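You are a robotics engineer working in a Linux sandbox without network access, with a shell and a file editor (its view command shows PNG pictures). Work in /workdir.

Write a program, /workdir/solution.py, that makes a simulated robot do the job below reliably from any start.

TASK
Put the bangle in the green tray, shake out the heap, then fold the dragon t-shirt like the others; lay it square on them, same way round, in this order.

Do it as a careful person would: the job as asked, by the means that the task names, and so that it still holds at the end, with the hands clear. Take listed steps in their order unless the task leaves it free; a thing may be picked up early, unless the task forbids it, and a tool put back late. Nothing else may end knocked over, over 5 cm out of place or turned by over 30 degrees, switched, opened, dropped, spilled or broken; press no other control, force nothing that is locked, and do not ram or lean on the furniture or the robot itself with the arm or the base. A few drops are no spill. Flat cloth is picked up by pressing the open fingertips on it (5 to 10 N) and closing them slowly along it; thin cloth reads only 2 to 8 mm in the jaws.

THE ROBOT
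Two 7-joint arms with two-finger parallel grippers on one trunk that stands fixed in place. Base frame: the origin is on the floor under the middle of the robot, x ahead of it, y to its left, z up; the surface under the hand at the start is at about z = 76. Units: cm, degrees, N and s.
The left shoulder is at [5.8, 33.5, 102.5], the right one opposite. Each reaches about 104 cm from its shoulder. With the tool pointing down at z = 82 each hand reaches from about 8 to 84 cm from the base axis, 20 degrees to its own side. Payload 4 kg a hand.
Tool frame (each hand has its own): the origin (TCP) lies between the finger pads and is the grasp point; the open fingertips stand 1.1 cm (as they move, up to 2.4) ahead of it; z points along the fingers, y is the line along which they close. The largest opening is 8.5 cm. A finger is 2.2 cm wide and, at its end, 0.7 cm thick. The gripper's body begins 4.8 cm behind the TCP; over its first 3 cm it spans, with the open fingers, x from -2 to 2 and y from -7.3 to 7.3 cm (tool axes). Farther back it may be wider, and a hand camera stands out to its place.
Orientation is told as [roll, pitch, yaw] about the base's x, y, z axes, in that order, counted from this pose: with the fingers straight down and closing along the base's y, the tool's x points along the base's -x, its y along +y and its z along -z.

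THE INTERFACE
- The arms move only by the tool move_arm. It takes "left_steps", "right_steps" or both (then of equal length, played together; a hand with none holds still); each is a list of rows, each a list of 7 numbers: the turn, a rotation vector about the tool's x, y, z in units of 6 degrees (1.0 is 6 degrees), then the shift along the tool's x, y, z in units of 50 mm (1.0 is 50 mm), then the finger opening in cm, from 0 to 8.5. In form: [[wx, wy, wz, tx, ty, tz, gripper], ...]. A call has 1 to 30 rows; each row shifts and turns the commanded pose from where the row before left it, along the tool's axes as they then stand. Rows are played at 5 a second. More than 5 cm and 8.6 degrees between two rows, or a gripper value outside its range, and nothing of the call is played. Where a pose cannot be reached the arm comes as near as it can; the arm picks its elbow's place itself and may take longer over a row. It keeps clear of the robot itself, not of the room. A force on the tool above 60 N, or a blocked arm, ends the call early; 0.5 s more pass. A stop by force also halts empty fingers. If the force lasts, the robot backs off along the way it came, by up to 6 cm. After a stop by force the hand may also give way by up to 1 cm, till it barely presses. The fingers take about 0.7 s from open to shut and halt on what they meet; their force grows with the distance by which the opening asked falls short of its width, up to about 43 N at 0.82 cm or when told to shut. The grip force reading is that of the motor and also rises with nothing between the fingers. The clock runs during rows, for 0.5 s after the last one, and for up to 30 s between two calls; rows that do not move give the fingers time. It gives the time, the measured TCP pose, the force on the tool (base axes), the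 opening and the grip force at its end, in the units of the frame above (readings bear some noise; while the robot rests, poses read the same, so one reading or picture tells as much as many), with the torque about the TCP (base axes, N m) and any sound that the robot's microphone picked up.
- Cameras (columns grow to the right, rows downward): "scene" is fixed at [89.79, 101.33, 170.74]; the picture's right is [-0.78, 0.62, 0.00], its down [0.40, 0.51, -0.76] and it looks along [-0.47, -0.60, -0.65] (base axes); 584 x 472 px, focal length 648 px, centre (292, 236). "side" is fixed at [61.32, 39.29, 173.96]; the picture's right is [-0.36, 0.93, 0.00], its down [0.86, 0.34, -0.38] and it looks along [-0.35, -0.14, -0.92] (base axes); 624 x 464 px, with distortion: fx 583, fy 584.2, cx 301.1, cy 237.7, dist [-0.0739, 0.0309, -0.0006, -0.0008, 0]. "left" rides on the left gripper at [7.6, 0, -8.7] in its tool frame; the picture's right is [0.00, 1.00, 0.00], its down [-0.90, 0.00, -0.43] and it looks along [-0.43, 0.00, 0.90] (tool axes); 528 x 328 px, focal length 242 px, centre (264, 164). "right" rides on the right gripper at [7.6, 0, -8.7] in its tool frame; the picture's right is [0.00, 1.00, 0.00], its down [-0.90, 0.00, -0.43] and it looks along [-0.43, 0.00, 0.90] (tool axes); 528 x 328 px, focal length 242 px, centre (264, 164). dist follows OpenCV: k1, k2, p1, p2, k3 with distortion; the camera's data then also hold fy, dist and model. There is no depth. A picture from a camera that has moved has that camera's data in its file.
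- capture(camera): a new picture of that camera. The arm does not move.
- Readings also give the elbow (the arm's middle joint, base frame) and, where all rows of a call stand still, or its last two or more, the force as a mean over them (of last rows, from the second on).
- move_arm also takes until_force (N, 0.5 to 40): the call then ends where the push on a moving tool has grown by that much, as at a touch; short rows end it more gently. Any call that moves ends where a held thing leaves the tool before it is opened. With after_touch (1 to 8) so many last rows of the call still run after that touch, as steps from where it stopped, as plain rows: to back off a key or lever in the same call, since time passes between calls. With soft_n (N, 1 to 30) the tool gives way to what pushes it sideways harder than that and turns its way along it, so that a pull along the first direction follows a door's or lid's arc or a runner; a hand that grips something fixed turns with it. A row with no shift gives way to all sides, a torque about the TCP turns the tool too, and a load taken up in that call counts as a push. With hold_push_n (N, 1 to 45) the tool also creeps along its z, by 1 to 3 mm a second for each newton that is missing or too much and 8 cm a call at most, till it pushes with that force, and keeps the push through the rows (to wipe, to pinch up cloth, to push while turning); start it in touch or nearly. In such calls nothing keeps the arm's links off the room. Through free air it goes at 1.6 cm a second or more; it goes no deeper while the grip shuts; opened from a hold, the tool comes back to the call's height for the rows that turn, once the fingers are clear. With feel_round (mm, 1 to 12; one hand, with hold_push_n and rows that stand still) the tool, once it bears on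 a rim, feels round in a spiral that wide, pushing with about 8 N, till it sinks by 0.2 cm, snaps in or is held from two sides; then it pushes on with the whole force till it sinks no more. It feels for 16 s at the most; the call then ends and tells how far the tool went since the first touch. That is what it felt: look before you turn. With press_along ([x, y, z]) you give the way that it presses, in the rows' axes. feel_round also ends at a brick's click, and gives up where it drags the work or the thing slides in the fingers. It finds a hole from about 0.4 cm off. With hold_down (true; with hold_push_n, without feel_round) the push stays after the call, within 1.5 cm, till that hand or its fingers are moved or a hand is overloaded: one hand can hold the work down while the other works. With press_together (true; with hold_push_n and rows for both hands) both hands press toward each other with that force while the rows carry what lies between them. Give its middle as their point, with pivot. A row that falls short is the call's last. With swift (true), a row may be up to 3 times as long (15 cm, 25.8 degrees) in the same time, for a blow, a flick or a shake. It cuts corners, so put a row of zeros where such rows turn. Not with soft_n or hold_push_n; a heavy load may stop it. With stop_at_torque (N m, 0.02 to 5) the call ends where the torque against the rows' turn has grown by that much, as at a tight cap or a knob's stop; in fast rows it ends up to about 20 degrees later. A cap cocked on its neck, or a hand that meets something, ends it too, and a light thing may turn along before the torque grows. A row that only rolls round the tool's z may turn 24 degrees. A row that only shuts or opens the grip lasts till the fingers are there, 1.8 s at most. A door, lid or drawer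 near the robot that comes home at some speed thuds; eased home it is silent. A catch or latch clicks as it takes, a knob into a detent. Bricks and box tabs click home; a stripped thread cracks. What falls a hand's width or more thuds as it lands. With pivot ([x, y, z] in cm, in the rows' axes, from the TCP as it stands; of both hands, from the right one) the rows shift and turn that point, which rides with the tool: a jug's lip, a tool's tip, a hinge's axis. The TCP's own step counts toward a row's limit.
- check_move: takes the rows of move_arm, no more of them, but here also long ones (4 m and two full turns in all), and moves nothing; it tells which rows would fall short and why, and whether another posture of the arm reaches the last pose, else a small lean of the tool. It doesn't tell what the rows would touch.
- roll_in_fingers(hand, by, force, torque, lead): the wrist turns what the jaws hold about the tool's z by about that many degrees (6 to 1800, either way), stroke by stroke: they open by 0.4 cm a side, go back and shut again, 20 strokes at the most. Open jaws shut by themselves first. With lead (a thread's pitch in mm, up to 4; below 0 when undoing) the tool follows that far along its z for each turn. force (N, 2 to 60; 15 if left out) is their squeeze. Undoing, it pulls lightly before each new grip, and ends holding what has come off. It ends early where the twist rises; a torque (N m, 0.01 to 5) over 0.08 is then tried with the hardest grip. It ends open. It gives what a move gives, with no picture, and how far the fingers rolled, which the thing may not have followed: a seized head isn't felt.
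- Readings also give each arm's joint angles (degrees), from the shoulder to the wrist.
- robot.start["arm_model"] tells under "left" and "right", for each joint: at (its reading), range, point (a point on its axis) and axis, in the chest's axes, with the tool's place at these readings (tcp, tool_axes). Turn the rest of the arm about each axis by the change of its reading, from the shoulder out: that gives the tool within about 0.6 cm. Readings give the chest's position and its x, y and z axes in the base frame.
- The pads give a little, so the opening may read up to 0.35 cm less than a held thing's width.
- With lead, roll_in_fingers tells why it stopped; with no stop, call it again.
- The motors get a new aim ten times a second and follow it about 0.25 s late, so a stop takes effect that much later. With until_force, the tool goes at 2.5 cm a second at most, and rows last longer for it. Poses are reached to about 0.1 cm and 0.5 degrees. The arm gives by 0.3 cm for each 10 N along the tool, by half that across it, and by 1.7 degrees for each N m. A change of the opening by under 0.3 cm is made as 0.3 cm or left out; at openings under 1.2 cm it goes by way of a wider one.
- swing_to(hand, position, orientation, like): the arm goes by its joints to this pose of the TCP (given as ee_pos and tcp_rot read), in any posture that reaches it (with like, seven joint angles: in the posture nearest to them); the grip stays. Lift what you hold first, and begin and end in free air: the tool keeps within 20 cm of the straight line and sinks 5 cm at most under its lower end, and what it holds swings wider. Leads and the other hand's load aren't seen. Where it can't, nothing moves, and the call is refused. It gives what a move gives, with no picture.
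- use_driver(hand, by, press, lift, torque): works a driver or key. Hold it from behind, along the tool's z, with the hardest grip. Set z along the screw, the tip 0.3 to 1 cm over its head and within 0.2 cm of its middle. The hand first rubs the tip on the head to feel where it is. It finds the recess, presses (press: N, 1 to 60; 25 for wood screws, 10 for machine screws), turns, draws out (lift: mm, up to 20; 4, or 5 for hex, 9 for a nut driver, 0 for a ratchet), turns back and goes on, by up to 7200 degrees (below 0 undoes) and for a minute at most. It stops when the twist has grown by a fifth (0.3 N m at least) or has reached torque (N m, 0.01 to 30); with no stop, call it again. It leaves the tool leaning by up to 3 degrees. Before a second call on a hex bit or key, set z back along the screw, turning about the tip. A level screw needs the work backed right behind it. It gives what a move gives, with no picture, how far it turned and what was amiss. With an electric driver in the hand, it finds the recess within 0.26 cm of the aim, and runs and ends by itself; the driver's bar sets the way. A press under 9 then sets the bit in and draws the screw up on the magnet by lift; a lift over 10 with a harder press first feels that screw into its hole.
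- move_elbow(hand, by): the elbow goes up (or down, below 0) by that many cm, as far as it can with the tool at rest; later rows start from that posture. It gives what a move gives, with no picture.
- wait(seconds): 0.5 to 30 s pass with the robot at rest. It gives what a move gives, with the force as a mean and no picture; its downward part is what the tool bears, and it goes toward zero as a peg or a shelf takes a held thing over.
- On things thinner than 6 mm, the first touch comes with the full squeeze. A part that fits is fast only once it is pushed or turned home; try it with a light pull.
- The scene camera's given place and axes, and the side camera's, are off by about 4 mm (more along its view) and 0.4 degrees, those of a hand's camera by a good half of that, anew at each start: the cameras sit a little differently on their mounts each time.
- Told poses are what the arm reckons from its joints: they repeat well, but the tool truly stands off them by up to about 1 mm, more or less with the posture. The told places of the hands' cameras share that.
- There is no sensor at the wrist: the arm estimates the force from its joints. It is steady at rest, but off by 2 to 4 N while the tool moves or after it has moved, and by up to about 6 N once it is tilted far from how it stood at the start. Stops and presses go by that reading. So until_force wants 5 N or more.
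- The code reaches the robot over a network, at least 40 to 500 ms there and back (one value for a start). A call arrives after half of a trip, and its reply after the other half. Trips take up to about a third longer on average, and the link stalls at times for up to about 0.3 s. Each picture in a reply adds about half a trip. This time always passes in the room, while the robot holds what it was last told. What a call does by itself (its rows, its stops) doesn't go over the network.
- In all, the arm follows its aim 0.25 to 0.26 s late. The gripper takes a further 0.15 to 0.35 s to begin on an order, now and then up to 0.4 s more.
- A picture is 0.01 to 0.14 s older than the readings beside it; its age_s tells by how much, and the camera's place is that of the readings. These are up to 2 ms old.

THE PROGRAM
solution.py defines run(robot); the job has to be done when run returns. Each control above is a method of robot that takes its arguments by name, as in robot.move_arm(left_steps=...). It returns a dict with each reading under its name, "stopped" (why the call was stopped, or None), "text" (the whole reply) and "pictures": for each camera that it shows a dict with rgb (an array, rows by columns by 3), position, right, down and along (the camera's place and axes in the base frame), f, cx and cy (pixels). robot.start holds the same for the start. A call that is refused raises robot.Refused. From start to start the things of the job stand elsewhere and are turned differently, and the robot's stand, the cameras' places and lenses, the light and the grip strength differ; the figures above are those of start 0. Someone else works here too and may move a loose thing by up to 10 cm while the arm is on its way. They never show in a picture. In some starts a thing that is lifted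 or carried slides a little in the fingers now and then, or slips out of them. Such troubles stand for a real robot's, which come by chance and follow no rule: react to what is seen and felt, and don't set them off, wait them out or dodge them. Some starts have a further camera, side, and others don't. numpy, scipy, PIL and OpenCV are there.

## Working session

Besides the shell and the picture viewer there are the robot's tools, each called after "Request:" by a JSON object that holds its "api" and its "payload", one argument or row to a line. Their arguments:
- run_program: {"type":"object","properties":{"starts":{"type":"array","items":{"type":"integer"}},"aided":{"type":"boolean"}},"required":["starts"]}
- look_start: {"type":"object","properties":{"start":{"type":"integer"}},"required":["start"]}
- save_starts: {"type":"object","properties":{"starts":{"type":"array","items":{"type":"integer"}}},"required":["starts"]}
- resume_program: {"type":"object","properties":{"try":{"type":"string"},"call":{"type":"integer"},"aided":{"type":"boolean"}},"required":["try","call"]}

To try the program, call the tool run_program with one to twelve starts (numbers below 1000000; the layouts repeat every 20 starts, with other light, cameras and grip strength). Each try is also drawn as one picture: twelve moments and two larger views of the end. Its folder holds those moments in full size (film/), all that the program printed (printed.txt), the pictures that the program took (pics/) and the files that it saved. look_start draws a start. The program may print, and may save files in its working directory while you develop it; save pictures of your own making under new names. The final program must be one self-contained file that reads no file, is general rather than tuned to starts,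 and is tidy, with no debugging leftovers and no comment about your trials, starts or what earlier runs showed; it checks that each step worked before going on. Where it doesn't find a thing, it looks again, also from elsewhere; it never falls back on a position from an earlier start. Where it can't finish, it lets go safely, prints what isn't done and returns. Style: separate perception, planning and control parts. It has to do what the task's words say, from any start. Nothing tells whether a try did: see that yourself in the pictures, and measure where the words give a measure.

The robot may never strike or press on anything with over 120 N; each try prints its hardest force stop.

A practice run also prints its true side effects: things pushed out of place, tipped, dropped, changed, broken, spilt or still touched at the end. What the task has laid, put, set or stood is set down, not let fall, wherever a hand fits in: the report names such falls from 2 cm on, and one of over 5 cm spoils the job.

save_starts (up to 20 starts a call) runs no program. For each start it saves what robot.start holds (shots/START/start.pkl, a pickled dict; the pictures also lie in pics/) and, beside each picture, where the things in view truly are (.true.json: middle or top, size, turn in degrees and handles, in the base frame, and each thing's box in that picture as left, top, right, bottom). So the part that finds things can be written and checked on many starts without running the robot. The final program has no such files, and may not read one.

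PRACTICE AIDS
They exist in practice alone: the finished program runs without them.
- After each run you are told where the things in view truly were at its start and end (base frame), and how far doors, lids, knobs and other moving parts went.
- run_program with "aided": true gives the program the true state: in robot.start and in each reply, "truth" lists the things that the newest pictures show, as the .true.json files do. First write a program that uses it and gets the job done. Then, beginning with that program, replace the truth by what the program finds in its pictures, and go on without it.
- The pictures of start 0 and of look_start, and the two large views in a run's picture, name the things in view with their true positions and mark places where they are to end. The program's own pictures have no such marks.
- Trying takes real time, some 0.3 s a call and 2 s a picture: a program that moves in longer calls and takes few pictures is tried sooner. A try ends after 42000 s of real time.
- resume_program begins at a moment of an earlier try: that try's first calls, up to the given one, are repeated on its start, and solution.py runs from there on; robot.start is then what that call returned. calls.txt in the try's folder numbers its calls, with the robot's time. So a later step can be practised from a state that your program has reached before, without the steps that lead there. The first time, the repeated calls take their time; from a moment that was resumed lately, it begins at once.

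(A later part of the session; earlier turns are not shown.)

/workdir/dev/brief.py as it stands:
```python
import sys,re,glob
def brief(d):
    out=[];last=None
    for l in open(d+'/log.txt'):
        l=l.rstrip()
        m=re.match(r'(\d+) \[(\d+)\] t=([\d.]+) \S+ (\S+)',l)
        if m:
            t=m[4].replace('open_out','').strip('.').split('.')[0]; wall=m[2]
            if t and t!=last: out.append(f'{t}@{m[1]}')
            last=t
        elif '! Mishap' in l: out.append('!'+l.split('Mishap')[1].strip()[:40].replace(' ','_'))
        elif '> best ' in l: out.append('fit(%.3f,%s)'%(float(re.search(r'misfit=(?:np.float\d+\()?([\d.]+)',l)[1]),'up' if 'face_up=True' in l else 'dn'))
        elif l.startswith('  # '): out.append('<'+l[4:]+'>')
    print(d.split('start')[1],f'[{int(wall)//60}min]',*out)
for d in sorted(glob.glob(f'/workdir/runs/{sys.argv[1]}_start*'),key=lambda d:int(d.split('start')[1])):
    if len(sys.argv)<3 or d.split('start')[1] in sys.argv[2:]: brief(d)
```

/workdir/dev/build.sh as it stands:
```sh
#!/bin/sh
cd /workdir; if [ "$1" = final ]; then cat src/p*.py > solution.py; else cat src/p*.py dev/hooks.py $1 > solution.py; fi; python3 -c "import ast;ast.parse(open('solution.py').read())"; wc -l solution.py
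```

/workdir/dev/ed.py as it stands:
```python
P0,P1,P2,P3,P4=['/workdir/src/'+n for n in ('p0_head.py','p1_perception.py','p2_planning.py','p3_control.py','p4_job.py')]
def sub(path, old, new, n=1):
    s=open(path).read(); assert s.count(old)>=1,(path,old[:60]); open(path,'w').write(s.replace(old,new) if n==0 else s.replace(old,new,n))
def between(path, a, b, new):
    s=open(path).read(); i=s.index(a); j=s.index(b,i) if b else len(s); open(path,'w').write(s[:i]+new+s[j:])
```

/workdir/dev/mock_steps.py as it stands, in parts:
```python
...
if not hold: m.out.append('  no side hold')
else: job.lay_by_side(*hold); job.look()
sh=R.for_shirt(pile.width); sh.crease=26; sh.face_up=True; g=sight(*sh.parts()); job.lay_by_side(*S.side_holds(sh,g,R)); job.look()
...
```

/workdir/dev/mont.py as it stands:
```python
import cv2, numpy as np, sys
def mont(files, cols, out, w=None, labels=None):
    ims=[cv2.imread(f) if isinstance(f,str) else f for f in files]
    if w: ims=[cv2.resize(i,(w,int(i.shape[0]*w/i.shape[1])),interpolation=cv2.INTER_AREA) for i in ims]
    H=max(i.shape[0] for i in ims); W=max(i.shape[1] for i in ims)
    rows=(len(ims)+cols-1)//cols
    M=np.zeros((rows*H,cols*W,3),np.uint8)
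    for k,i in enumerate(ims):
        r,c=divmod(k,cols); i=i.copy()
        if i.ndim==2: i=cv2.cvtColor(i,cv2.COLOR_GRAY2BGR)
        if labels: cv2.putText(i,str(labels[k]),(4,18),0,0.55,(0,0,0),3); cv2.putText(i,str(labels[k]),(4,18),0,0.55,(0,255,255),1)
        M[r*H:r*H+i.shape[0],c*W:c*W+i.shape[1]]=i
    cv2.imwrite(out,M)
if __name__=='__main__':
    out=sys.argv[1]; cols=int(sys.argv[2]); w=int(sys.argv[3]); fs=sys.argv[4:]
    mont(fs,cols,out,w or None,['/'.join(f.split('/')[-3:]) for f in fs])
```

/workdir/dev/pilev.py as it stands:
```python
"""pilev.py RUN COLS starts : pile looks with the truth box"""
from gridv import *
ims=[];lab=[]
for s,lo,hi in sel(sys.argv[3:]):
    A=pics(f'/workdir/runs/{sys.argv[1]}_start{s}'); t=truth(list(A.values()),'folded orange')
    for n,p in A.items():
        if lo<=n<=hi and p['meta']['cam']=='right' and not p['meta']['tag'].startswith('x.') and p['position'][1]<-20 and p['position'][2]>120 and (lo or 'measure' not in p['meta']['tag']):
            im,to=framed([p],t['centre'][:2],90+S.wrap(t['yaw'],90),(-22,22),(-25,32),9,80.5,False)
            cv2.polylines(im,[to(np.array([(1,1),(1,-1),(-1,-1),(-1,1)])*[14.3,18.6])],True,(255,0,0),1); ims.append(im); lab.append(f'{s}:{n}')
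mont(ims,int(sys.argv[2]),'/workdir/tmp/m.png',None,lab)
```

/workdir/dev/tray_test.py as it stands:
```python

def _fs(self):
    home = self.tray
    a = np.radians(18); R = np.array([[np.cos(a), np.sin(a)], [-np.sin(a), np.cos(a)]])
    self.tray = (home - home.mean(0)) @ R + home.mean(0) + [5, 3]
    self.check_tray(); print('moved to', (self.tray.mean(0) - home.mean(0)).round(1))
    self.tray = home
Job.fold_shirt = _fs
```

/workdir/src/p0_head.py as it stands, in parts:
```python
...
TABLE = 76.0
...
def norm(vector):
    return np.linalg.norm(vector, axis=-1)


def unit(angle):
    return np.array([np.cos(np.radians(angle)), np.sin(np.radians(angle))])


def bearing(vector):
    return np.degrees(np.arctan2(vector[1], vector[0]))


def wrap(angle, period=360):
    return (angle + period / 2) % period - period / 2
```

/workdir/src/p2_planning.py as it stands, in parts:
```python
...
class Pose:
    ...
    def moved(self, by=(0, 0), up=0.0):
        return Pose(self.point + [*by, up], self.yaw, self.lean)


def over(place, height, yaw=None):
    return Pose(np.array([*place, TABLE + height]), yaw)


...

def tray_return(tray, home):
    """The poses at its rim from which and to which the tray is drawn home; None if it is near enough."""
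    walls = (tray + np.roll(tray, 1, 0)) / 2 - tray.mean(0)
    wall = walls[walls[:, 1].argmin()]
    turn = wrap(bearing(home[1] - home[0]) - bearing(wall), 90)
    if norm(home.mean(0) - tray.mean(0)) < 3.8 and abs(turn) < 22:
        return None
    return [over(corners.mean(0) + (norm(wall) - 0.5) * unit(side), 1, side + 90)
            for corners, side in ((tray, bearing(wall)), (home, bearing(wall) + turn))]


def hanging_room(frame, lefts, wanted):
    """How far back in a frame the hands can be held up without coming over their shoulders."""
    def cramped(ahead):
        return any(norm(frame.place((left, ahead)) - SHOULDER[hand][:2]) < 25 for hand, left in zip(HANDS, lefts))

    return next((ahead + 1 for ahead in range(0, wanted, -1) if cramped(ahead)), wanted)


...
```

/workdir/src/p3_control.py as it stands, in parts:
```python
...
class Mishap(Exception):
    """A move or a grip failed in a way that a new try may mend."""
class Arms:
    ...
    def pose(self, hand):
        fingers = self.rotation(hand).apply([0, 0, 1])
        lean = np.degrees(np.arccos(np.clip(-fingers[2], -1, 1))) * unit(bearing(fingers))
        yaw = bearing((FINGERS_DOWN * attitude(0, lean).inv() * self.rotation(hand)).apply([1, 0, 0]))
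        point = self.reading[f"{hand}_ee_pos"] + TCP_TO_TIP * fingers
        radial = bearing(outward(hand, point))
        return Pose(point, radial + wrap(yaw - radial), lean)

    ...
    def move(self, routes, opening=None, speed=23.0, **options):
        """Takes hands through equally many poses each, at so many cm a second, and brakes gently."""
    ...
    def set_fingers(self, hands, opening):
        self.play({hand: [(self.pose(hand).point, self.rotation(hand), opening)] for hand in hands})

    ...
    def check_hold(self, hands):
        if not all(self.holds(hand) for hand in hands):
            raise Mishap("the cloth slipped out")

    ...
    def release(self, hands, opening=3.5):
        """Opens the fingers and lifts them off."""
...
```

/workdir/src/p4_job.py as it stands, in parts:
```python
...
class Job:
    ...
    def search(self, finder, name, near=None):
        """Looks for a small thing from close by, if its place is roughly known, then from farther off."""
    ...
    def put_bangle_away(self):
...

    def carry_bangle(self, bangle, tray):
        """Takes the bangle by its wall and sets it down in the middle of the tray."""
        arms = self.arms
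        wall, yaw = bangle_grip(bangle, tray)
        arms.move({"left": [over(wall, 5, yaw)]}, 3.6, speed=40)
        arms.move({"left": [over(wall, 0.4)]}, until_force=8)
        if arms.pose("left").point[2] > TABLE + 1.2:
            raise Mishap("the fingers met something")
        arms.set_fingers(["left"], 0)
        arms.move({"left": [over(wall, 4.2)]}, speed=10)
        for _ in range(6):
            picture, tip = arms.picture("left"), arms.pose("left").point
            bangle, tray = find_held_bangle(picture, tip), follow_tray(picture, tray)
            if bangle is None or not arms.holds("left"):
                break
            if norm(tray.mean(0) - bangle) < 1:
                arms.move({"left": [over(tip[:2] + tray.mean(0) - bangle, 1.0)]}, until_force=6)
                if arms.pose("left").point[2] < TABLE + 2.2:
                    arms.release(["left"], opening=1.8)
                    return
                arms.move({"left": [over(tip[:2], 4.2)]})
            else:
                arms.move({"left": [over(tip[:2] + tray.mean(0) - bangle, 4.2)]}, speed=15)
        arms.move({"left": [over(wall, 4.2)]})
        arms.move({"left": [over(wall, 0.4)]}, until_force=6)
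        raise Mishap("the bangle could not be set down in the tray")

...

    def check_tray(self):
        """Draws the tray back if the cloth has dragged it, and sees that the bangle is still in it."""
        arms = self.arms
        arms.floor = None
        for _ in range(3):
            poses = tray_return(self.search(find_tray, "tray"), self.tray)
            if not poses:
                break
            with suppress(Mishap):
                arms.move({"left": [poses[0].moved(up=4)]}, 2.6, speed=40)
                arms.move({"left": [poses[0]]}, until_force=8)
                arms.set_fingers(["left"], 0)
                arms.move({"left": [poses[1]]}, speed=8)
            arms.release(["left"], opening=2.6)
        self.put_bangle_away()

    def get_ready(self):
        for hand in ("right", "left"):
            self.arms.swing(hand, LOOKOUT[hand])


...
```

```bash
cd /workdir/dev; for s in 15 18; do grep -v "cap left\|search" ../runs/013_start$s/log.txt | sed 's/ q\[.*\] r\[[^q]*q\[[^]]*\]//' | awk '/tray_return/{f=1} f' | cut -c1-190 | head -32; echo; done; python3 mont.py ../tmp/m.png 4 480 $(ls ../runs/013_start15/c*check_tray* | head -4) $(ls ../runs/013_start18/c*check_tray* | head -4)
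```

```text
  > tray_return [Pose(point=array([48.4, 50.9, 77. ]), yaw=19.983094322868055, lean=None), Pose(point=array([54.8, 54.6, 77. ]), yaw=37.2900445379113, lean=None)]
27 [91] t=56.9 +3.4 _fs.check_tray 10 l[48.3,51.1,83.4] F[-2,0,-2] g2.6 
28 [95] t=59.1 +2.2 _fs.check_tray 3 l[48.4,50.9,81.1] F[-2,1,-2] g2.6 stopped in row 2 (left hand): the force on the tool changed by as much as was asked; the commanded pose now lies on the
29 [98] t=60.8 +1.7 _fs.check_tray.set_fingers 1 l[48.4,50.9,81.1] F[-2,1,-2] g0.0 
30 [102] t=62.3 +1.5 _fs.check_tray 6 l[50.7,52.2,81.2] F[0,0,2] g1.01 stopped in row 4 (left hand): the force on the tool passed its limit at 60 N (the readings are from after the stop); th
  ! Mishap stopped in row 4 (left hand): the force on the tool passed its limit at 60 N (the readings are from after the stop); the commanded pose is now the measured one
31 [106] t=64.3 +2.0 _fs.check_tray.release 3 l[50.7,52.2,87.2] F[-2,0,-1] g2.56  stops so far: 1, the hardest at 60 N
  > tray_return [Pose(point=array([48.4, 50.9, 77. ]), yaw=20.224852830182343, lean=None), Pose(point=array([54.8, 54.6, 77. ]), yaw=37.2900445379113, lean=None)]
34 [113] t=70.6 +3.4 _fs.check_tray 10 l[48.5,50.9,83.3] F[-1,0,-1] g2.56  stops so far: 1, the hardest at 60 N
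35 [116] t=72.9 +2.3 _fs.check_tray 3 l[48.4,50.9,81.1] F[-1,-1,-2] g2.56 stopped in row 2 (left hand): the force on the tool changed by as much as was asked; the commanded pose now lies on 
36 [119] t=74.4 +1.5 _fs.check_tray.set_fingers 1 l[48.5,50.9,81.1] F[-1,-1,-2] g0.0  stops so far: 1, the hardest at 60 N
37 [123] t=76.4 +2.0 _fs.check_tray 6 l[54.9,54.6,79.3] F[-4,-1,-2] g0.0  stops so far: 1, the hardest at 60 N
38 [127] t=78.6 +2.2 _fs.check_tray.release 3 l[54.8,54.6,85.5] F[0,0,1] g2.6  stops so far: 1, the hardest at 60 N
  > tray_return None
  > find_bangle [50. 57.5]
  > find_bangle [49. 57.2]
  > tray_return None
  > find_bangle [50. 57.5]
  > find_bangle [48.9 57.2]

  > tray_return [Pose(point=array([51.2, 38.3, 77. ]), yaw=12.9946167919165, lean=None), Pose(point=array([57.8, 41.9, 77. ]), yaw=30.528761560297028, lean=None)]
27 [95] t=57.5 +3.4 _fs.check_tray 10 l[51.2,38.1,83.3] F[0,0,0] g2.63 
28 [99] t=59.7 +2.2 _fs.check_tray 3 l[51.2,38.2,81.1] F[0,-1,2] g2.63 stopped in row 2 (left hand): the force on the tool changed by as much as was asked; the commanded pose now lies on the
29 [102] t=61.3 +1.6 _fs.check_tray.set_fingers 1 l[51.2,38.2,81.1] F[0,0,0] g0.0 
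30 [106] t=63.3 +2.0 _fs.check_tray 6 l[57.8,41.9,79.4] F[1,0,0] g0.0 
31 [109] t=65.3 +2.0 _fs.check_tray.release 3 l[57.8,41.8,85.4] F[-1,0,0] g2.59 
  > tray_return [Pose(point=array([54.6, 38.4, 77. ]), yaw=21.801422732777752, lean=None), Pose(point=array([57.8, 41.9, 77. ]), yaw=30.528761560297028, lean=None)]
34 [116] t=71.5 +3.4 _fs.check_tray 10 l[54.7,38.6,83.4] F[0,0,0] g2.63 
35 [119] t=73.7 +2.2 _fs.check_tray 3 l[54.6,38.4,81.1] F[1,0,1] g2.63 stopped in row 2 (left hand): the force on the tool changed by as much as was asked; the commanded pose now lies on the
36 [122] t=75.1 +1.4 _fs.check_tray.set_fingers 1 l[54.6,38.4,81.1] F[1,0,0] g0.0 
37 [126] t=76.7 +1.6 _fs.check_tray 4 l[57.9,42.0,79.4] F[0,1,0] g0.0 
38 [129] t=78.7 +2.0 _fs.check_tray.release 3 l[57.8,42.0,85.4] F[-1,1,0] g2.59 
  > tray_return [Pose(point=array([54.7, 38.3, 77. ]), yaw=21.03752906034039, lean=None), Pose(point=array([57.8, 41.9, 77. ]), yaw=30.528761560297028, lean=None)]
41 [137] t=84.9 +3.4 _fs.check_tray 10 l[54.7,38.3,83.4] F[0,1,0] g2.63 
42 [140] t=87.3 +2.4 _fs.check_tray 3 l[54.7,38.3,79.4] F[0,0,2] g2.63 
43 [143] t=89.0 +1.7 _fs.check_tray.set_fingers 1 l[54.7,38.2,79.6] F[0,-2,5] g0.61 
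44 [147] t=90.6 +1.6 _fs.check_tray 4 l[57.9,41.9,79.5] F[-1,-2,6] g0.65 
45 [152] t=93.5 +2.9 _fs.check_tray.release 3 l[57.8,42.0,85.3] F[0,0,1] g2.59 
  > find_bangle [55.1 51. ]
  > find_bangle [53.6 50.7]
52 [166] t=103.7 +2.7 _fs.check_tray.put_bangle_away.carry_bangle 4 l[53.6,47.3,83.4] F[-1,0,2] g3.64 
53 [169] t=106.3 +2.6 _fs.check_tray.put_bangle_away.carry_bangle 3 l[53.5,47.4,78.8] F[0,0,1] g3.64 
54 [172] t=108.1 +1.8 _fs.check_tray.put_bangle_away.carry_bangle.set_fingers 1 l[53.8,47.4,79.6] F[-1,0,11] g0.94 
55 [176] t=109.6 +1.5 _fs.check_tray.put_bangle_away.carry_bangle 3 l[53.4,47.4,81.8] F[0,-1,-2] g0.76 
  > follow_tray [[46.2 50.2] [52.3 39.6] [63.1 45.8] [57.1 56.4]]
57 [181] t=111.7 +2.1 _fs.check_tray.put_bangle_away.carry_bangle 3 l[54.6,44.6,82.7] F[-2,1,-1] g0.76 
  > follow_tray [[46.2 50.2] [52.3 39.6] [63.1 45.8] [57.1 56.4]]
59 [188] t=114.6 +2.9 _fs.check_tray.put_bangle_away.carry_bangle 3 l[54.6,44.7,79.3] F[-1,-1,1] g0.76 
60 [190] t=116.5 +1.9 _fs.check_tray.put_bangle_away.carry_bangle.release 3 l[54.7,44.7,85.4] F[-1,1,0] g1.8 
61 [192] t=118.1 +1.6 _fs.check_tray.put_bangle_away 4 l[54.7,44.7,93.4] F[0,1,0] g1.8 
  > find_bangle [54.8 47.9]
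  > find_bangle [54.2 47.9]
```

View /workdir/tmp/m.png

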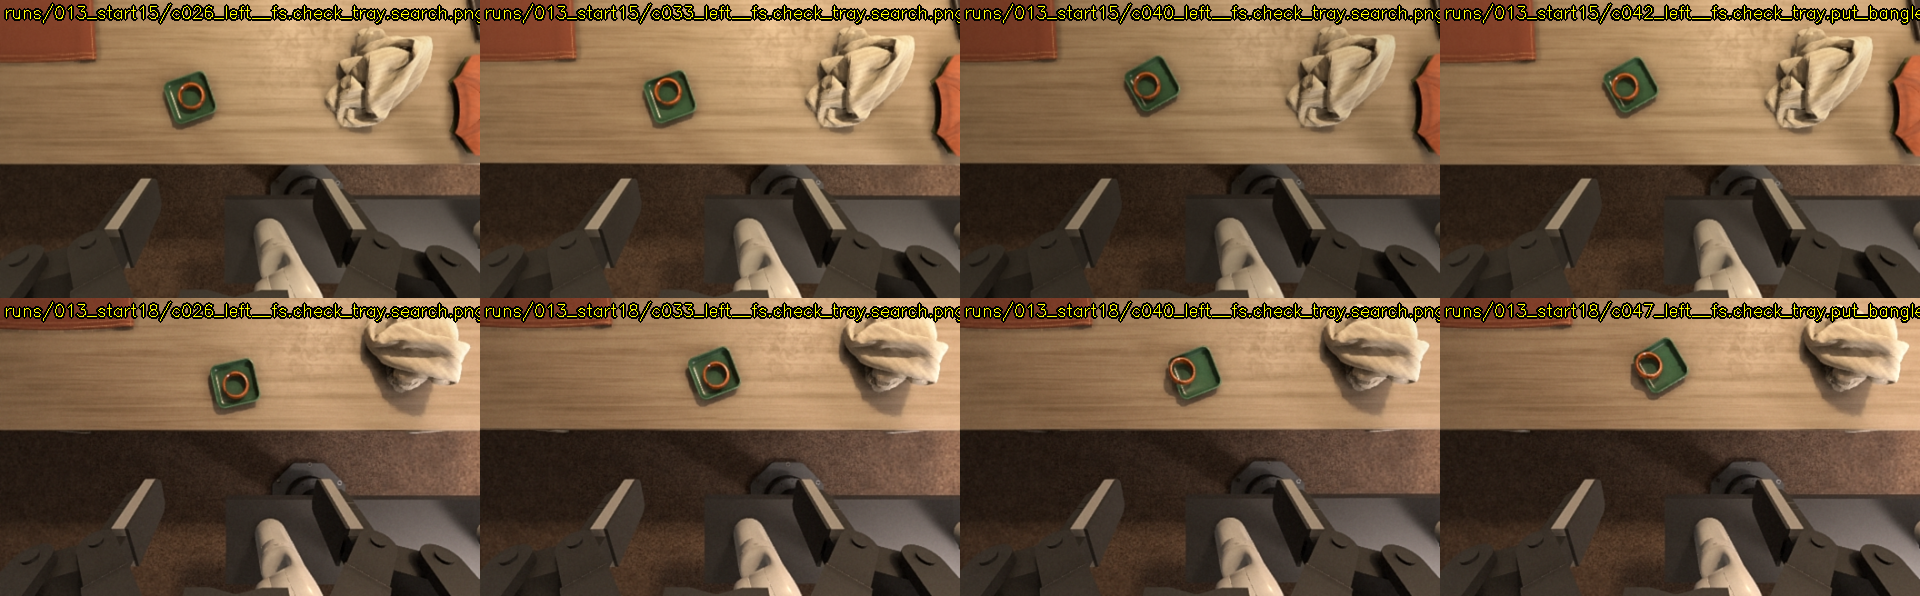

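```bash
cd /workdir/dev && python3 - <<'E'
from ed import *
between(P2,"def tray_return(","def hanging_room(",'''def tray_return(tray, bangle, home):
    """The poses at its rim, away from the bangle, from which and to which the tray is drawn home; None if it is there."""
    walls = (tray + np.roll(tray, 1, 0)) / 2
    wall = walls[norm(walls - bangle).argmax()] - tray.mean(0)
    yaw, turn = wrap(bearing(wall) + 90, 180), wrap(bearing(home[1] - home[0]) - bearing(wall), 90)
    if norm(home.mean(0) - tray.mean(0)) < 3.8 and abs(turn) < 22:
        return None
    return [over(corners.mean(0) + (norm(wall) + 0.4) * unit(bearing(wall) + more), 1.2, yaw + more)
            for corners, more in ((tray, 0), (home, turn))]


''')
between(P4,"    def check_tray(","    def get_ready(",'''    def check_tray(self):
        """Draws the tray back if the cloth has dragged it, and sees that the bangle is still in it."""
        arms = self.arms
        arms.floor = None
        for _ in range(3):
            bangle = self.search(find_bangle, "bangle", self.tray.mean(0))
            poses = tray_return(self.search(find_tray, "tray"), bangle, self.tray)
            if not poses:
                break
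            with suppress(Mishap):
                self.take_wall(poses[0], 2.6)
                arms.move({"left": [poses[1]]}, speed=8)
            arms.release(["left"], opening=2.6)
        self.put_bangle_away()

''')
sub(P4,'''    def carry_bangle(self''','''    def take_wall(self, pose, opening):
        """Lowers the left fingers on either side of a thin wall and shuts them on it."""
        self.arms.move({"left": [pose.moved(up=4.6)]}, opening, speed=40)
        self.arms.move({"left": [pose]}, until_force=8)
        if self.arms.pose("left").point[2] > pose.point[2] + 0.8:
            raise Mishap("the fingers met something")
        self.arms.set_fingers(["left"], 0)
        self.arms.check_hold(["left"])

    def carry_bangle(self''')
sub(P4,'''        arms.move({"left": [over(wall, 5, yaw)]}, 3.6, speed=40)
        arms.move({"left": [over(wall, 0.4)]}, until_force=8)
        if arms.pose("left").point[2] > TABLE + 1.2:
            raise Mishap("the fingers met something")
        arms.set_fingers(["left"], 0)
''','''        self.take_wall(over(wall, 0.4, yaw), 3.6)
''')
sub(P3,'"the cloth slipped out"','"the fingers hold nothing"')
E
sh build.sh dev/tray_test.py
```

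```text
1581 solution.py
```

Request:
{"api": "run_program", "payload": {
  "starts": [15,18],
  "aided": true
}}

```text
start 15: the program ran to its end; ended at 149 s after 79 calls; force stops 0; side effects: none; picture: runs/014_start15/film.png
truly, at the start (base frame, cm): bangle middle [38.5, 37.6, 77.1], turned 179.0 degrees; bangle tray top [45.9, 55.6, 76.5], turned -71.0 degrees; dragon t-shirt middle [51.1, 4.2, 80.3], its own corners (two of the hem, then the upper outer ends) [[62.2, 7.5, 76.2], [55.8, 7.5, 76.1], [47.1, 16.7, 77.1], [54.3, 11.2, 76.1]], the middle of its top edge [43.4, 4.4, 78.3], 13% lying open; green tray middle [45.9, 55.6, 77.2], turned -71.0 degrees
truly, at the end (base frame, cm): bangle middle [46.7, 56.1, 77.6], turned -180.0 degrees; bangle tray top [47.1, 56.3, 76.5], turned -70.0 degrees; dragon t-shirt middle [51.1, 4.2, 80.3], its own corners (two of the hem, then the upper outer ends) [[62.2, 7.5, 76.2], [55.8, 7.5, 76.1], [47.1, 16.7, 77.1], [54.3, 11.2, 76.1]], the middle of its top edge [43.4, 4.4, 78.3], 13% lying open; green tray middle [47.1, 56.3, 77.2], turned -70.0 degrees
moved to [6.2 3.4]

start 18: the program ran to its end; ended at 109 s after 62 calls; force stops 0; side effects: none; picture: runs/014_start18/film.png
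truly, at the start (base frame, cm): bangle middle [58.4, 25.7, 77.1], turned 75.0 degrees; bangle tray top [50.1, 43.4, 76.5], turned -77.0 degrees; dragon t-shirt middle [59.0, -5.9, 80.3], its own corners (two of the hem, then the upper outer ends) [[59.7, -17.5, 76.2], [61.1, -11.2, 76.1], [72.0, -4.7, 77.1], [65.2, -10.6, 76.1]], the middle of its top edge [60.9, 1.5, 78.3], 13% lying open; green tray middle [50.1, 43.4, 77.2], turned -77.0 degrees
truly, at the end (base frame, cm): bangle middle [50.2, 43.7, 77.6], turned 71.0 degrees; bangle tray top [50.7, 43.8, 76.5], turned -77.0 degrees; dragon t-shirt middle [59.0, -5.9, 80.3], its own corners (two of the hem, then the upper outer ends) [[59.7, -17.5, 76.2], [61.1, -11.2, 76.1], [72.0, -4.7, 77.1], [65.2, -10.6, 76.1]], the middle of its top edge [60.9, 1.5, 78.3], 13% lying open; green tray middle [50.7, 43.8, 77.2], turned -77.0 degrees
moved to [5.4 3.4]
```

```bash
cd /workdir/dev && grep -c "Mishap" ../runs/014_start*/log.txt; sh build.sh
```

```text
../runs/014_start15/log.txt:3
../runs/014_start18/log.txt:0
1573 solution.py
```

Request:
{"api": "run_program", "payload": {
  "starts": [41,42,45,46,49,50,53,55,56,57,58,59],
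  "aided": true
}}

```text
start 41: the program ran to its end; ended at 445 s after 194 calls; force stops 0; side effects: none; picture: runs/015_start41/film.png
truly, at the start (base frame, cm): bangle middle [39.7, 31.4, 77.1], turned -147.0 degrees; bangle tray top [42.3, 47.5, 76.5], turned -78.0 degrees; dragon t-shirt middle [44.7, -1.3, 80.3], its own corners (two of the hem, then the upper outer ends) [[51.8, -10.5, 76.2], [49.4, -4.5, 76.1], [54.8, 7.0, 77.1], [52.4, -1.7, 76.1]], the middle of its top edge [42.1, 5.9, 78.3], 13% lying open; green tray middle [42.3, 47.5, 77.2], turned -78.0 degrees
truly, at the end (base frame, cm): bangle middle [42.4, 47.3, 77.6], turned -149.0 degrees; bangle tray top [42.3, 47.5, 76.5], turned -78.0 degrees; dragon t-shirt middle [38.2, -48.4, 80.7], its own corners (two of the hem, then the upper outer ends) [[25.4, -37.1, 80.4], [43.7, -38.4, 81.3], [40.7, -43.5, 80.6], [22.5, -41.4, 77.1]], the middle of its top edge [40.5, -28.8, 80.1], 34% lying open; folded orange t-shirt middle [39.5, -46.9, 78.9], turned 2.0 degrees; folded green t-shirt middle [39.6, -46.1, 76.9], turned 1.0 degrees
truly, parts that move: laptop lid turns from 0 (shut) to 125 (open) degrees: 110.1 at the start, 110.1 to 110.1 on the way, 110.1 at the end; lint roller's sticky roll turns from 0 (shut) to 360 (open) degrees: 0 at the start, 0 to 0 on the way, 0 at the end
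cut

start 42: the program ran to its end; ended at 418 s after 148 calls; force stops 0; side effects: none; picture: runs/015_start42/film.png
truly, at the start (base frame, cm): bangle middle [48.6, 28.4, 77.1], turned 141.0 degrees; bangle tray top [52.2, 44.7, 76.5], turned -118.0 degrees; dragon t-shirt middle [53.8, 0.7, 80.3], its own corners (two of the hem, then the upper outer ends) [[43.0, -3.5, 76.2], [49.4, -2.9, 76.1], [58.9, -11.4, 77.1], [51.2, -6.6, 76.1]], the middle of its top edge [61.5, 1.1, 78.3], 13% lying open; green tray middle [52.2, 44.7, 77.2], turned -118.0 degrees
truly, at the end (base frame, cm): bangle middle [51.9, 44.7, 77.6], turned 142.0 degrees; bangle tray top [52.2, 44.7, 76.5], turned -118.0 degrees; dragon t-shirt middle [71.3, 14.3, 76.4], its own corners (two of the hem, then the upper outer ends) [[64.9, 56.6, 76.2], [104.2, 38.9, 76.4], [79.9, -11.5, 76.9], [32.7, 12.2, 76.1]], the middle of its top edge [60.2, -13.2, 76.2], 91% lying open
truly, parts that move: laptop lid turns from 0 (shut) to 125 (open) degrees: 110.1 at the start, 110.1 to 110.1 on the way, 110.1 at the end
cut

start 45: the program ran to its end; ended at 449 s after 180 calls; force stops 0; side effects: none; picture: runs/015_start45/film.png
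truly, at the start (base frame, cm): bangle middle [43.1, 33.0, 77.1], turned -71.0 degrees; bangle tray top [39.9, 52.0, 76.5], turned -75.0 degrees; dragon t-shirt middle [48.8, 5.5, 80.3], its own corners (two of the hem, then the upper outer ends) [[38.5, 0.1, 76.2], [44.8, 1.4, 76.1], [55.2, -5.9, 77.1], [47.0, -2.0, 76.1]], the middle of its top edge [56.3, 6.9, 78.3], 13% lying open; green tray middle [39.9, 52.0, 77.2], turned -75.0 degrees
truly, at the end (base frame, cm): bangle middle [39.7, 52.1, 77.6], turned -73.0 degrees; bangle tray top [39.9, 52.0, 76.5], turned -75.0 degrees; dragon t-shirt middle [73.3, 21.7, 76.6], its own corners (two of the hem, then the upper outer ends) [[63.3, 33.4, 76.9], [80.3, 58.7, 76.2], [39.9, 25.3, 76.2], [91.1, -9.8, 76.3]], the middle of its top edge [64.6, -3.6, 76.2], 63% lying open
truly, parts that move: laptop lid turns from 0 (shut) to 125 (open) degrees: 110.1 at the start, 110.1 to 110.1 on the way, 110.1 at the end
cut

start 46: the program ran to its end; ended at 427 s after 188 calls; force stops 0; side effects: none; picture: runs/015_start46/film.png
truly, at the start (base frame, cm): bangle middle [43.0, 24.1, 77.1], turned -15.0 degrees; bangle tray top [34.7, 47.1, 76.5], turned -113.0 degrees; dragon t-shirt middle [44.6, -0.1, 80.1], its own corners (two of the hem, then the upper outer ends) [[43.5, 14.1, 76.2], [46.3, 0.5, 76.1], [34.3, 4.9, 76.3], [49.2, 9.3, 76.1]], the middle of its top edge [49.1, -13.4, 76.9], 13% lying open; green tray middle [34.7, 47.1, 77.2], turned -113.0 degrees
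truly, at the end (base frame, cm): bangle middle [34.3, 47.1, 77.6], turned -17.0 degrees; bangle tray top [34.7, 47.1, 76.5], turned -113.0 degrees; dragon t-shirt middle [38.1, -44.4, 80.9], its own corners (two of the hem, then the upper outer ends) [[31.6, -31.7, 80.7], [42.9, -32.0, 80.6], [44.3, -32.7, 80.9], [28.7, -38.1, 80.9]], the middle of its top edge [36.9, -25.4, 80.1], 33% lying open; folded orange t-shirt middle [39.4, -42.8, 78.9], turned 1.0 degrees; folded green t-shirt middle [39.7, -41.9, 76.9], turned -1.0 degrees
truly, parts that move: laptop lid turns from 0 (shut) to 125 (open) degrees: 110.1 at the start, 110.1 to 110.1 on the way, 110.1 at the end; lint roller's sticky roll turns from 0 (shut) to 360 (open) degrees: 0 at the start, 0 to 0 on the way, 0 at the end; iron heat dial turns from 0 (shut) to 270 (open) degrees: 0 at the start, 0 to 0 on the way, 0 at the end
cut

start 49: the program ran to its end; ended at 444 s after 194 calls; force stops 0; side effects: none; picture: runs/015_start49/film.png
truly, at the start (base frame, cm): bangle middle [45.5, 31.7, 77.1], turned -83.0 degrees; bangle tray top [40.7, 48.7, 76.5], turned -106.0 degrees; dragon t-shirt middle [50.4, 6.3, 80.3], its own corners (two of the hem, then the upper outer ends) [[44.2, 16.0, 76.2], [46.0, 9.9, 76.1], [39.6, -1.0, 77.1], [42.8, 7.4, 76.1]], the middle of its top edge [52.4, -1.2, 78.3], 13% lying open; green tray middle [40.7, 48.7, 77.2], turned -106.0 degrees
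truly, at the end (base frame, cm): bangle middle [40.6, 48.3, 77.6], turned -87.0 degrees; bangle tray top [40.7, 48.7, 76.5], turned -106.0 degrees; dragon t-shirt middle [65.5, 16.0, 76.4], its own corners (two of the hem, then the upper outer ends) [[52.7, 55.3, 76.2], [96.8, 45.6, 77.1], [78.2, -8.3, 77.6], [28.0, 8.6, 76.2]], the middle of its top edge [58.6, -12.9, 76.2], 91% lying open
truly, parts that move: laptop lid turns from 0 (shut) to 125 (open) degrees: 110.1 at the start, 110.1 to 110.1 on the way, 110.1 at the end
cut

start 50: the program ran to its end; ended at 442 s after 160 calls; force stops 0; side effects: none; picture: runs/015_start50/film.png
truly, at the start (base frame, cm): bangle middle [40.0, 30.9, 77.1], turned -105.0 degrees; bangle tray top [30.8, 49.7, 76.5], turned -85.0 degrees; dragon t-shirt middle [45.3, 5.1, 80.1], its own corners (two of the hem, then the upper outer ends) [[47.9, -8.9, 76.2], [43.8, 4.3, 76.1], [56.2, 1.2, 76.3], [41.7, -4.7, 76.1]], the middle of its top edge [39.6, 17.9, 76.9], 13% lying open; green tray middle [30.8, 49.7, 77.2], turned -85.0 degrees
truly, at the end (base frame, cm): bangle middle [30.2, 50.3, 77.6], turned -107.0 degrees; bangle tray top [30.7, 49.9, 76.5], turned -85.0 degrees; dragon t-shirt middle [69.1, 19.8, 76.6], its own corners (two of the hem, then the upper outer ends) [[93.2, 49.9, 77.9], [56.8, 56.8, 76.2], [37.7, 15.9, 76.1], [78.2, -1.8, 77.3]], the middle of its top edge [65.1, -8.5, 76.5], 84% lying open
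truly, parts that move: laptop lid turns from 0 (shut) to 125 (open) degrees: 110.1 at the start, 110.1 to 110.1 on the way, 110.1 at the end; lint roller's sticky roll turns from 0 (shut) to 360 (open) degrees: 0 at the start, 0 to 0 on the way, 0 at the end
cut

start 53: the program ran to its end; ended at 482 s after 197 calls; force stops 0; side effects: none; picture: runs/015_start53/film.png
truly, at the start (base frame, cm): bangle middle [52.5, 37.5, 77.1], turned -148.0 degrees; bangle tray top [54.4, 57.7, 76.5], turned -90.0 degrees; dragon t-shirt middle [61.3, 9.5, 80.3], its own corners (two of the hem, then the upper outer ends) [[71.4, 15.1, 76.2], [65.1, 13.7, 76.1], [54.5, 20.7, 77.1], [62.8, 17.0, 76.1]], the middle of its top edge [53.7, 7.9, 78.3], 13% lying open; green tray middle [54.4, 57.7, 77.2], turned -90.0 degrees
truly, at the end (base frame, cm): bangle middle [54.7, 57.7, 77.6], turned -151.0 degrees; bangle tray top [54.4, 57.7, 76.5], turned -90.0 degrees; dragon t-shirt middle [53.9, -36.7, 81.3], its own corners (two of the hem, then the upper outer ends) [[45.4, -26.2, 80.8], [58.7, -26.7, 81.5], [59.2, -24.3, 80.4], [45.6, -33.4, 81.4]], the middle of its top edge [51.6, -16.6, 79.9], 33% lying open; folded orange t-shirt middle [54.8, -35.3, 78.9], turned 1.0 degrees; folded green t-shirt middle [54.9, -34.5, 76.9], turned 0.0 degrees
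truly, parts that move: laptop lid turns from 0 (shut) to 125 (open) degrees: 110.1 at the start, 110.1 to 110.1 on the way, 110.1 at the end
cut

start 55: the program ran to its end; ended at 415 s after 184 calls; force stops 0; side effects: none; picture: runs/015_start55/film.png
truly, at the start (base frame, cm): bangle middle [38.5, 37.6, 77.1], turned 179.0 degrees; bangle tray top [45.9, 55.6, 76.5], turned -71.0 degrees; dragon t-shirt middle [51.1, 4.2, 80.3], its own corners (two of the hem, then the upper outer ends) [[62.2, 7.5, 76.2], [55.8, 7.5, 76.1], [47.1, 16.7, 77.1], [54.3, 11.2, 76.1]], the middle of its top edge [43.4, 4.4, 78.3], 13% lying open; green tray middle [45.9, 55.6, 77.2], turned -71.0 degrees
truly, at the end (base frame, cm): bangle middle [45.8, 55.8, 77.6], turned 177.0 degrees; bangle tray top [45.9, 55.6, 76.5], turned -71.0 degrees; dragon t-shirt middle [68.0, 22.3, 76.7], its own corners (two of the hem, then the upper outer ends) [[53.0, 29.0, 76.2], [75.0, 64.1, 76.9], [35.4, 28.3, 76.2], [93.9, -8.7, 77.5]], the middle of its top edge [58.2, -1.8, 76.2], 65% lying open
truly, parts that move: laptop lid turns from 0 (shut) to 125 (open) degrees: 110.1 at the start, 110.1 to 110.1 on the way, 110.1 at the end
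cut

start 56: the program ran to its end; ended at 464 s after 163 calls; force stops 0; side effects: none; picture: runs/015_start56/film.png
truly, at the start (base frame, cm): bangle middle [37.0, 31.1, 77.1], turned 31.0 degrees; bangle tray top [37.0, 46.6, 76.5], turned -91.0 degrees; dragon t-shirt middle [44.9, -0.4, 80.1], its own corners (two of the hem, then the upper outer ends) [[32.3, 6.3, 76.2], [45.2, 1.4, 76.1], [35.1, -6.4, 76.3], [39.4, 8.5, 76.1]], the middle of its top edge [58.5, -3.7, 76.9], 13% lying open; green tray middle [37.0, 46.6, 77.2], turned -91.0 degrees
truly, at the end (base frame, cm): bangle middle [36.8, 46.6, 77.6], turned 34.0 degrees; bangle tray top [37.0, 46.6, 76.5], turned -91.0 degrees; dragon t-shirt middle [66.3, 14.2, 76.5], its own corners (two of the hem, then the upper outer ends) [[93.7, 43.2, 76.6], [51.0, 51.2, 76.2], [33.5, 7.0, 76.1], [79.7, -8.9, 77.4]], the middle of its top edge [61.4, -13.6, 76.2], 88% lying open
truly, parts that move: laptop lid turns from 0 (shut) to 125 (open) degrees: 110.1 at the start, 110.1 to 110.1 on the way, 110.1 at the end; lint roller's sticky roll turns from 0 (shut) to 360 (open) degrees: 0 at the start, 0 to 0 on the way, 0 at the end; iron heat dial turns from 0 (shut) to 270 (open) degrees: 0 at the start, 0 to 0 on the way, 0 at the end
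cut

start 57: the program ran to its end; ended at 538 s after 213 calls; force stops 0; side effects: none; picture: runs/015_start57/film.png
truly, at the start (base frame, cm): bangle middle [54.8, 28.9, 77.1], turned 83.0 degrees; bangle tray top [51.3, 48.0, 76.5], turned -79.0 degrees; dragon t-shirt middle [60.0, 0.4, 80.1], its own corners (two of the hem, then the upper outer ends) [[74.1, -1.5, 76.2], [60.3, -1.4, 76.1], [67.1, 9.4, 76.3], [68.2, -6.1, 76.1]], the middle of its top edge [46.1, -1.2, 76.9], 13% lying open; green tray middle [51.3, 48.0, 77.2], turned -79.0 degrees
truly, at the end (base frame, cm): bangle middle [51.0, 47.4, 77.6], turned 76.0 degrees; bangle tray top [51.3, 48.0, 76.5], turned -79.0 degrees; dragon t-shirt middle [53.0, -46.2, 80.8], its own corners (two of the hem, then the upper outer ends) [[44.2, -36.1, 81.4], [59.5, -36.1, 81.2], [59.9, -37.6, 81.9], [40.8, -42.4, 80.7]], the middle of its top edge [53.1, -26.6, 80.0], 34% lying open; folded orange t-shirt middle [54.8, -45.3, 78.9], turned 1.0 degrees; folded green t-shirt middle [54.9, -44.5, 76.9], turned 0.0 degrees
truly, parts that move: laptop lid turns from 0 (shut) to 125 (open) degrees: 110.1 at the start, 110.1 to 110.1 on the way, 110.1 at the end
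cut

start 58: the program ran to its end; ended at 511 s after 210 calls; force stops 0; side effects: none; picture: runs/015_start58/film.png
truly, at the start (base frame, cm): bangle middle [58.4, 25.7, 77.1], turned 75.0 degrees; bangle tray top [50.1, 43.4, 76.5], turned -77.0 degrees; dragon t-shirt middle [59.0, -5.9, 80.3], its own corners (two of the hem, then the upper outer ends) [[59.7, -17.5, 76.2], [61.1, -11.2, 76.1], [72.0, -4.7, 77.1], [65.2, -10.6, 76.1]], the middle of its top edge [60.9, 1.5, 78.3], 13% lying open; green tray middle [50.1, 43.4, 77.2], turned -77.0 degrees
truly, at the end (base frame, cm): bangle middle [50.1, 43.1, 77.6], turned 72.0 degrees; bangle tray top [50.1, 43.4, 76.5], turned -77.0 degrees; dragon t-shirt middle [81.4, 18.2, 77.1], its own corners (two of the hem, then the upper outer ends) [[95.2, -18.2, 76.3], [65.8, 3.9, 76.2], [84.0, 50.8, 77.0], [68.7, -0.9, 76.1]], the middle of its top edge [71.3, 35.5, 76.2], 40% lying open
truly, parts that move: laptop lid turns from 0 (shut) to 125 (open) degrees: 110.1 at the start, 110.1 to 110.1 on the way, 110.1 at the end
cut

start 59: the program ran to its end; ended at 493 s after 213 calls; force stops 0; side effects: none; picture: runs/015_start59/film.png
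truly, at the start (base frame, cm): bangle middle [34.6, 47.9, 77.1], turned -143.0 degrees; bangle tray top [33.0, 63.5, 76.5], turned -110.0 degrees; dragon t-shirt middle [45.0, 15.4, 80.1], its own corners (two of the hem, then the upper outer ends) [[59.1, 13.3, 76.2], [45.2, 13.6, 76.1], [52.2, 24.4, 76.3], [53.1, 8.8, 76.1]], the middle of its top edge [31.1, 14.0, 76.9], 13% lying open; green tray middle [33.0, 63.5, 77.2], turned -110.0 degrees; folded orange t-shirt middle [39.3, -31.3, 78.9], turned 0.0 degrees; folded green t-shirt middle [39.7, -30.4, 76.9], turned -1.0 degrees
truly, at the end (base frame, cm): bangle middle [32.9, 64.7, 77.6], turned -143.0 degrees; bangle tray top [33.1, 63.9, 76.5], turned -110.0 degrees; dragon t-shirt middle [72.8, 39.4, 76.8], its own corners (two of the hem, then the upper outer ends) [[59.6, 52.3, 76.2], [79.6, 74.6, 76.2], [41.9, 35.6, 76.2], [87.7, 8.9, 76.9]], the middle of its top edge [70.7, 12.5, 76.2], 54% lying open
truly, parts that move: laptop lid turns from 0 (shut) to 125 (open) degrees: 110.1 at the start, 110.1 to 110.1 on the way, 110.1 at the end; lint roller's sticky roll turns from 0 (shut) to 360 (open) degrees: 0 at the start, 0 to 0 on the way, 0 at the end
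cut
```

```bash
cd /workdir/dev; python3 brief.py 015 | sed 's/put_bangle_away@1 //; s/survey@[0-9]* //; s/lay_by_side/L/g'; grep "flaws" ../runs/015_start*/log.txt | sed 's/.*start//; s/.log.txt:  > flaws//' | tr -d "'{},"; python3 pilev.py 015 5 41 42 45 46 49 50 53 55 56 57 58 59
```

```text
41 [131min] <pile hang> get_ready@1 put_bangle_away@3 !the_fingers_hold_nothing take_heap@45 shake_out@47 take_heap@77 shake_out@81 fit(0.057,up) L@111 swing@121 fit(0.033,dn) fold_sides@124 fold_across@154 stack_up@174
42 [130min] <pile trail> get_ready@1 put_bangle_away@3 take_heap@37 shake_out@39 fit(0.080,up) L@69 !the_fingers_hold_nothing put_down@74 swing@77 take_heap@80 shake_out@84 fit(0.079,dn) take_end@114 spread@118 fit(0.035,up) L@137
45 [131min] <pile trail> get_ready@1 put_bangle_away@3 take_heap@34 shake_out@36 fit(0.041,dn) L@66 fit(0.049,up) L@78 swing@88 fit(0.023,dn) fold_sides@91 fold_across@121 stack_up@141
46 [130min] <pile hang> get_ready@1 put_bangle_away@3 take_heap@34 shake_out@36 fit(0.126,up) take_end@66 spread@70 fit(0.040,dn) L@89 swing@99 fit(0.051,up) L@102 fit(0.024,dn) fold_sides@114 fold_across@144 stack_up@164
49 [132min] <pile trail> get_ready@1 put_bangle_away@3 take_heap@34 shake_out@36 fit(0.044,up) L@66 fit(0.052,dn) fold_sides@78 fold_across@108 stack_up@128 fit(0.081,up) L@183
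50 [133min] <pile hang> get_ready@1 put_bangle_away@3 take_heap@34 shake_out@36 fit(0.059,dn) take_end@66 spread@70 swing@87 take_heap@90 shake_out@94 fit(0.043,dn) L@124 fit(0.113,up) L@136 swing@146 fit(0.069,dn) L@149
53 [146min] <pile hang> get_ready@1 put_bangle_away@3 take_heap@35 shake_out@37 take_heap@67 shake_out@75 fit(0.028,up) L@105 fit(0.067,up) L@117 swing@127 fit(0.052,dn) fold_sides@130 fold_across@152 stack_up@172
55 [125min] <pile trail> get_ready@1 put_bangle_away@3 take_heap@36 shake_out@38 fit(0.045,up) L@68 fit(0.023,dn) fold_sides@80 fold_across@110 stack_up@130
56 [127min] <pile hang> get_ready@1 put_bangle_away@3 take_heap@36 shake_out@38 take_heap@68 shake_out@72 !the_fingers_hold_nothing put_down@74 take_heap@78 shake_out@86 take_heap@116 shake_out@120 swing@148 fit(0.038,dn) L@152
57 [149min] <pile hang> get_ready@1 put_bangle_away@3 take_heap@33 shake_out@35 fit(0.044,dn) take_end@65 spread@69 take_heap@88 shake_out@92 fit(0.044,dn) L@122 fit(0.075,up) L@134 fit(0.060,dn) fold_sides@146 fold_across@169 stack_up@189
58 [144min] <pile trail> get_ready@1 put_bangle_away@3 take_heap@35 shake_out@37 fit(0.092,up) L@67 swing@77 fit(0.040,dn) fold_sides@80 fold_across@102 stack_up@122 take_heap@177 shake_out@181
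59 [145min] <pile trail> get_ready@1 put_bangle_away@3 take_heap@38 shake_out@40 swing@68 fit(0.154,dn) take_end@71 spread@75 swing@92 fit(0.050,up) L@95 fit(0.032,dn) fold_sides@107 fold_across@137 stack_up@157 swing@211
41 length: 0.8 width: 1.2 sides: 0.7 collar: 1.5 print: 2.6 ridges: -2.8 place: 45.5
41 length: 3.7 width: 6.2 sides: 1.0 collar: -3.5 print: -1.2 ridges: 0.2 place: 4.6
45 length: -0.1 width: 5.2 sides: 3.3 collar: 1.5 print: 0.2 ridges: 2.6 place: 47.1
46 length: -2.1 width: 2.2 sides: 0.6 collar: 2.5 print: -1.5 ridges: 1.3 place: 45.0
46 length: 1.9 width: 6.1 sides: 0.9 collar: 1.2 print: -1.2 ridges: 1.3 place: 3.8
49 length: 0.1 width: 3.6 sides: 1.2 collar: 3.2 print: 0.6 ridges: 1.4 place: 46.6
49 length: 1.4 width: 4.4 sides: 1.3 collar: 1.5 print: 1.5 ridges: 0.6 place: 2.9
53 length: -3.9 width: 1.5 sides: 1.3 collar: 3.0 print: -3.5 ridges: -0.7 place: 46.2
53 length: 3.1 width: 5.2 sides: 1.1 collar: 1.0 print: -1.7 ridges: 0.7 place: 3.1
55 length: 0.9 width: 0.8 sides: 0.7 collar: 3.2 print: -0.9 ridges: 1.4 place: 46.0
55 length: 2.2 width: 2.4 sides: 0.5 collar: 0.8 print: -1.3 ridges: 1.3 place: 1.9
57 length: -5.6 width: 2.2 sides: 1.6 collar: -1.2 print: -3.5 ridges: -2.1 place: 48.6
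57 length: 1.8 width: 5.3 sides: 0.6 collar: -0.2 print: -2.5 ridges: 1.2 place: 3.8
58 length: -0.3 width: 0.9 sides: 0.4 collar: -3.2 print: -1.5 ridges: 1.0 place: 49.3
58 length: 0.4 width: 4.2 sides: 0.9 collar: 2.2 print: 0.3 ridges: 0.9 place: 2.8
59 length: -0.2 width: 1.9 sides: 0.8 collar: 1.2 print: -1.1 ridges: 2.9 place: 48.7
59 length: 1.2 width: 2.6 sides: 0.8 collar: 0.0 print: -1.6 ridges: 0.9 place: 2.1
```

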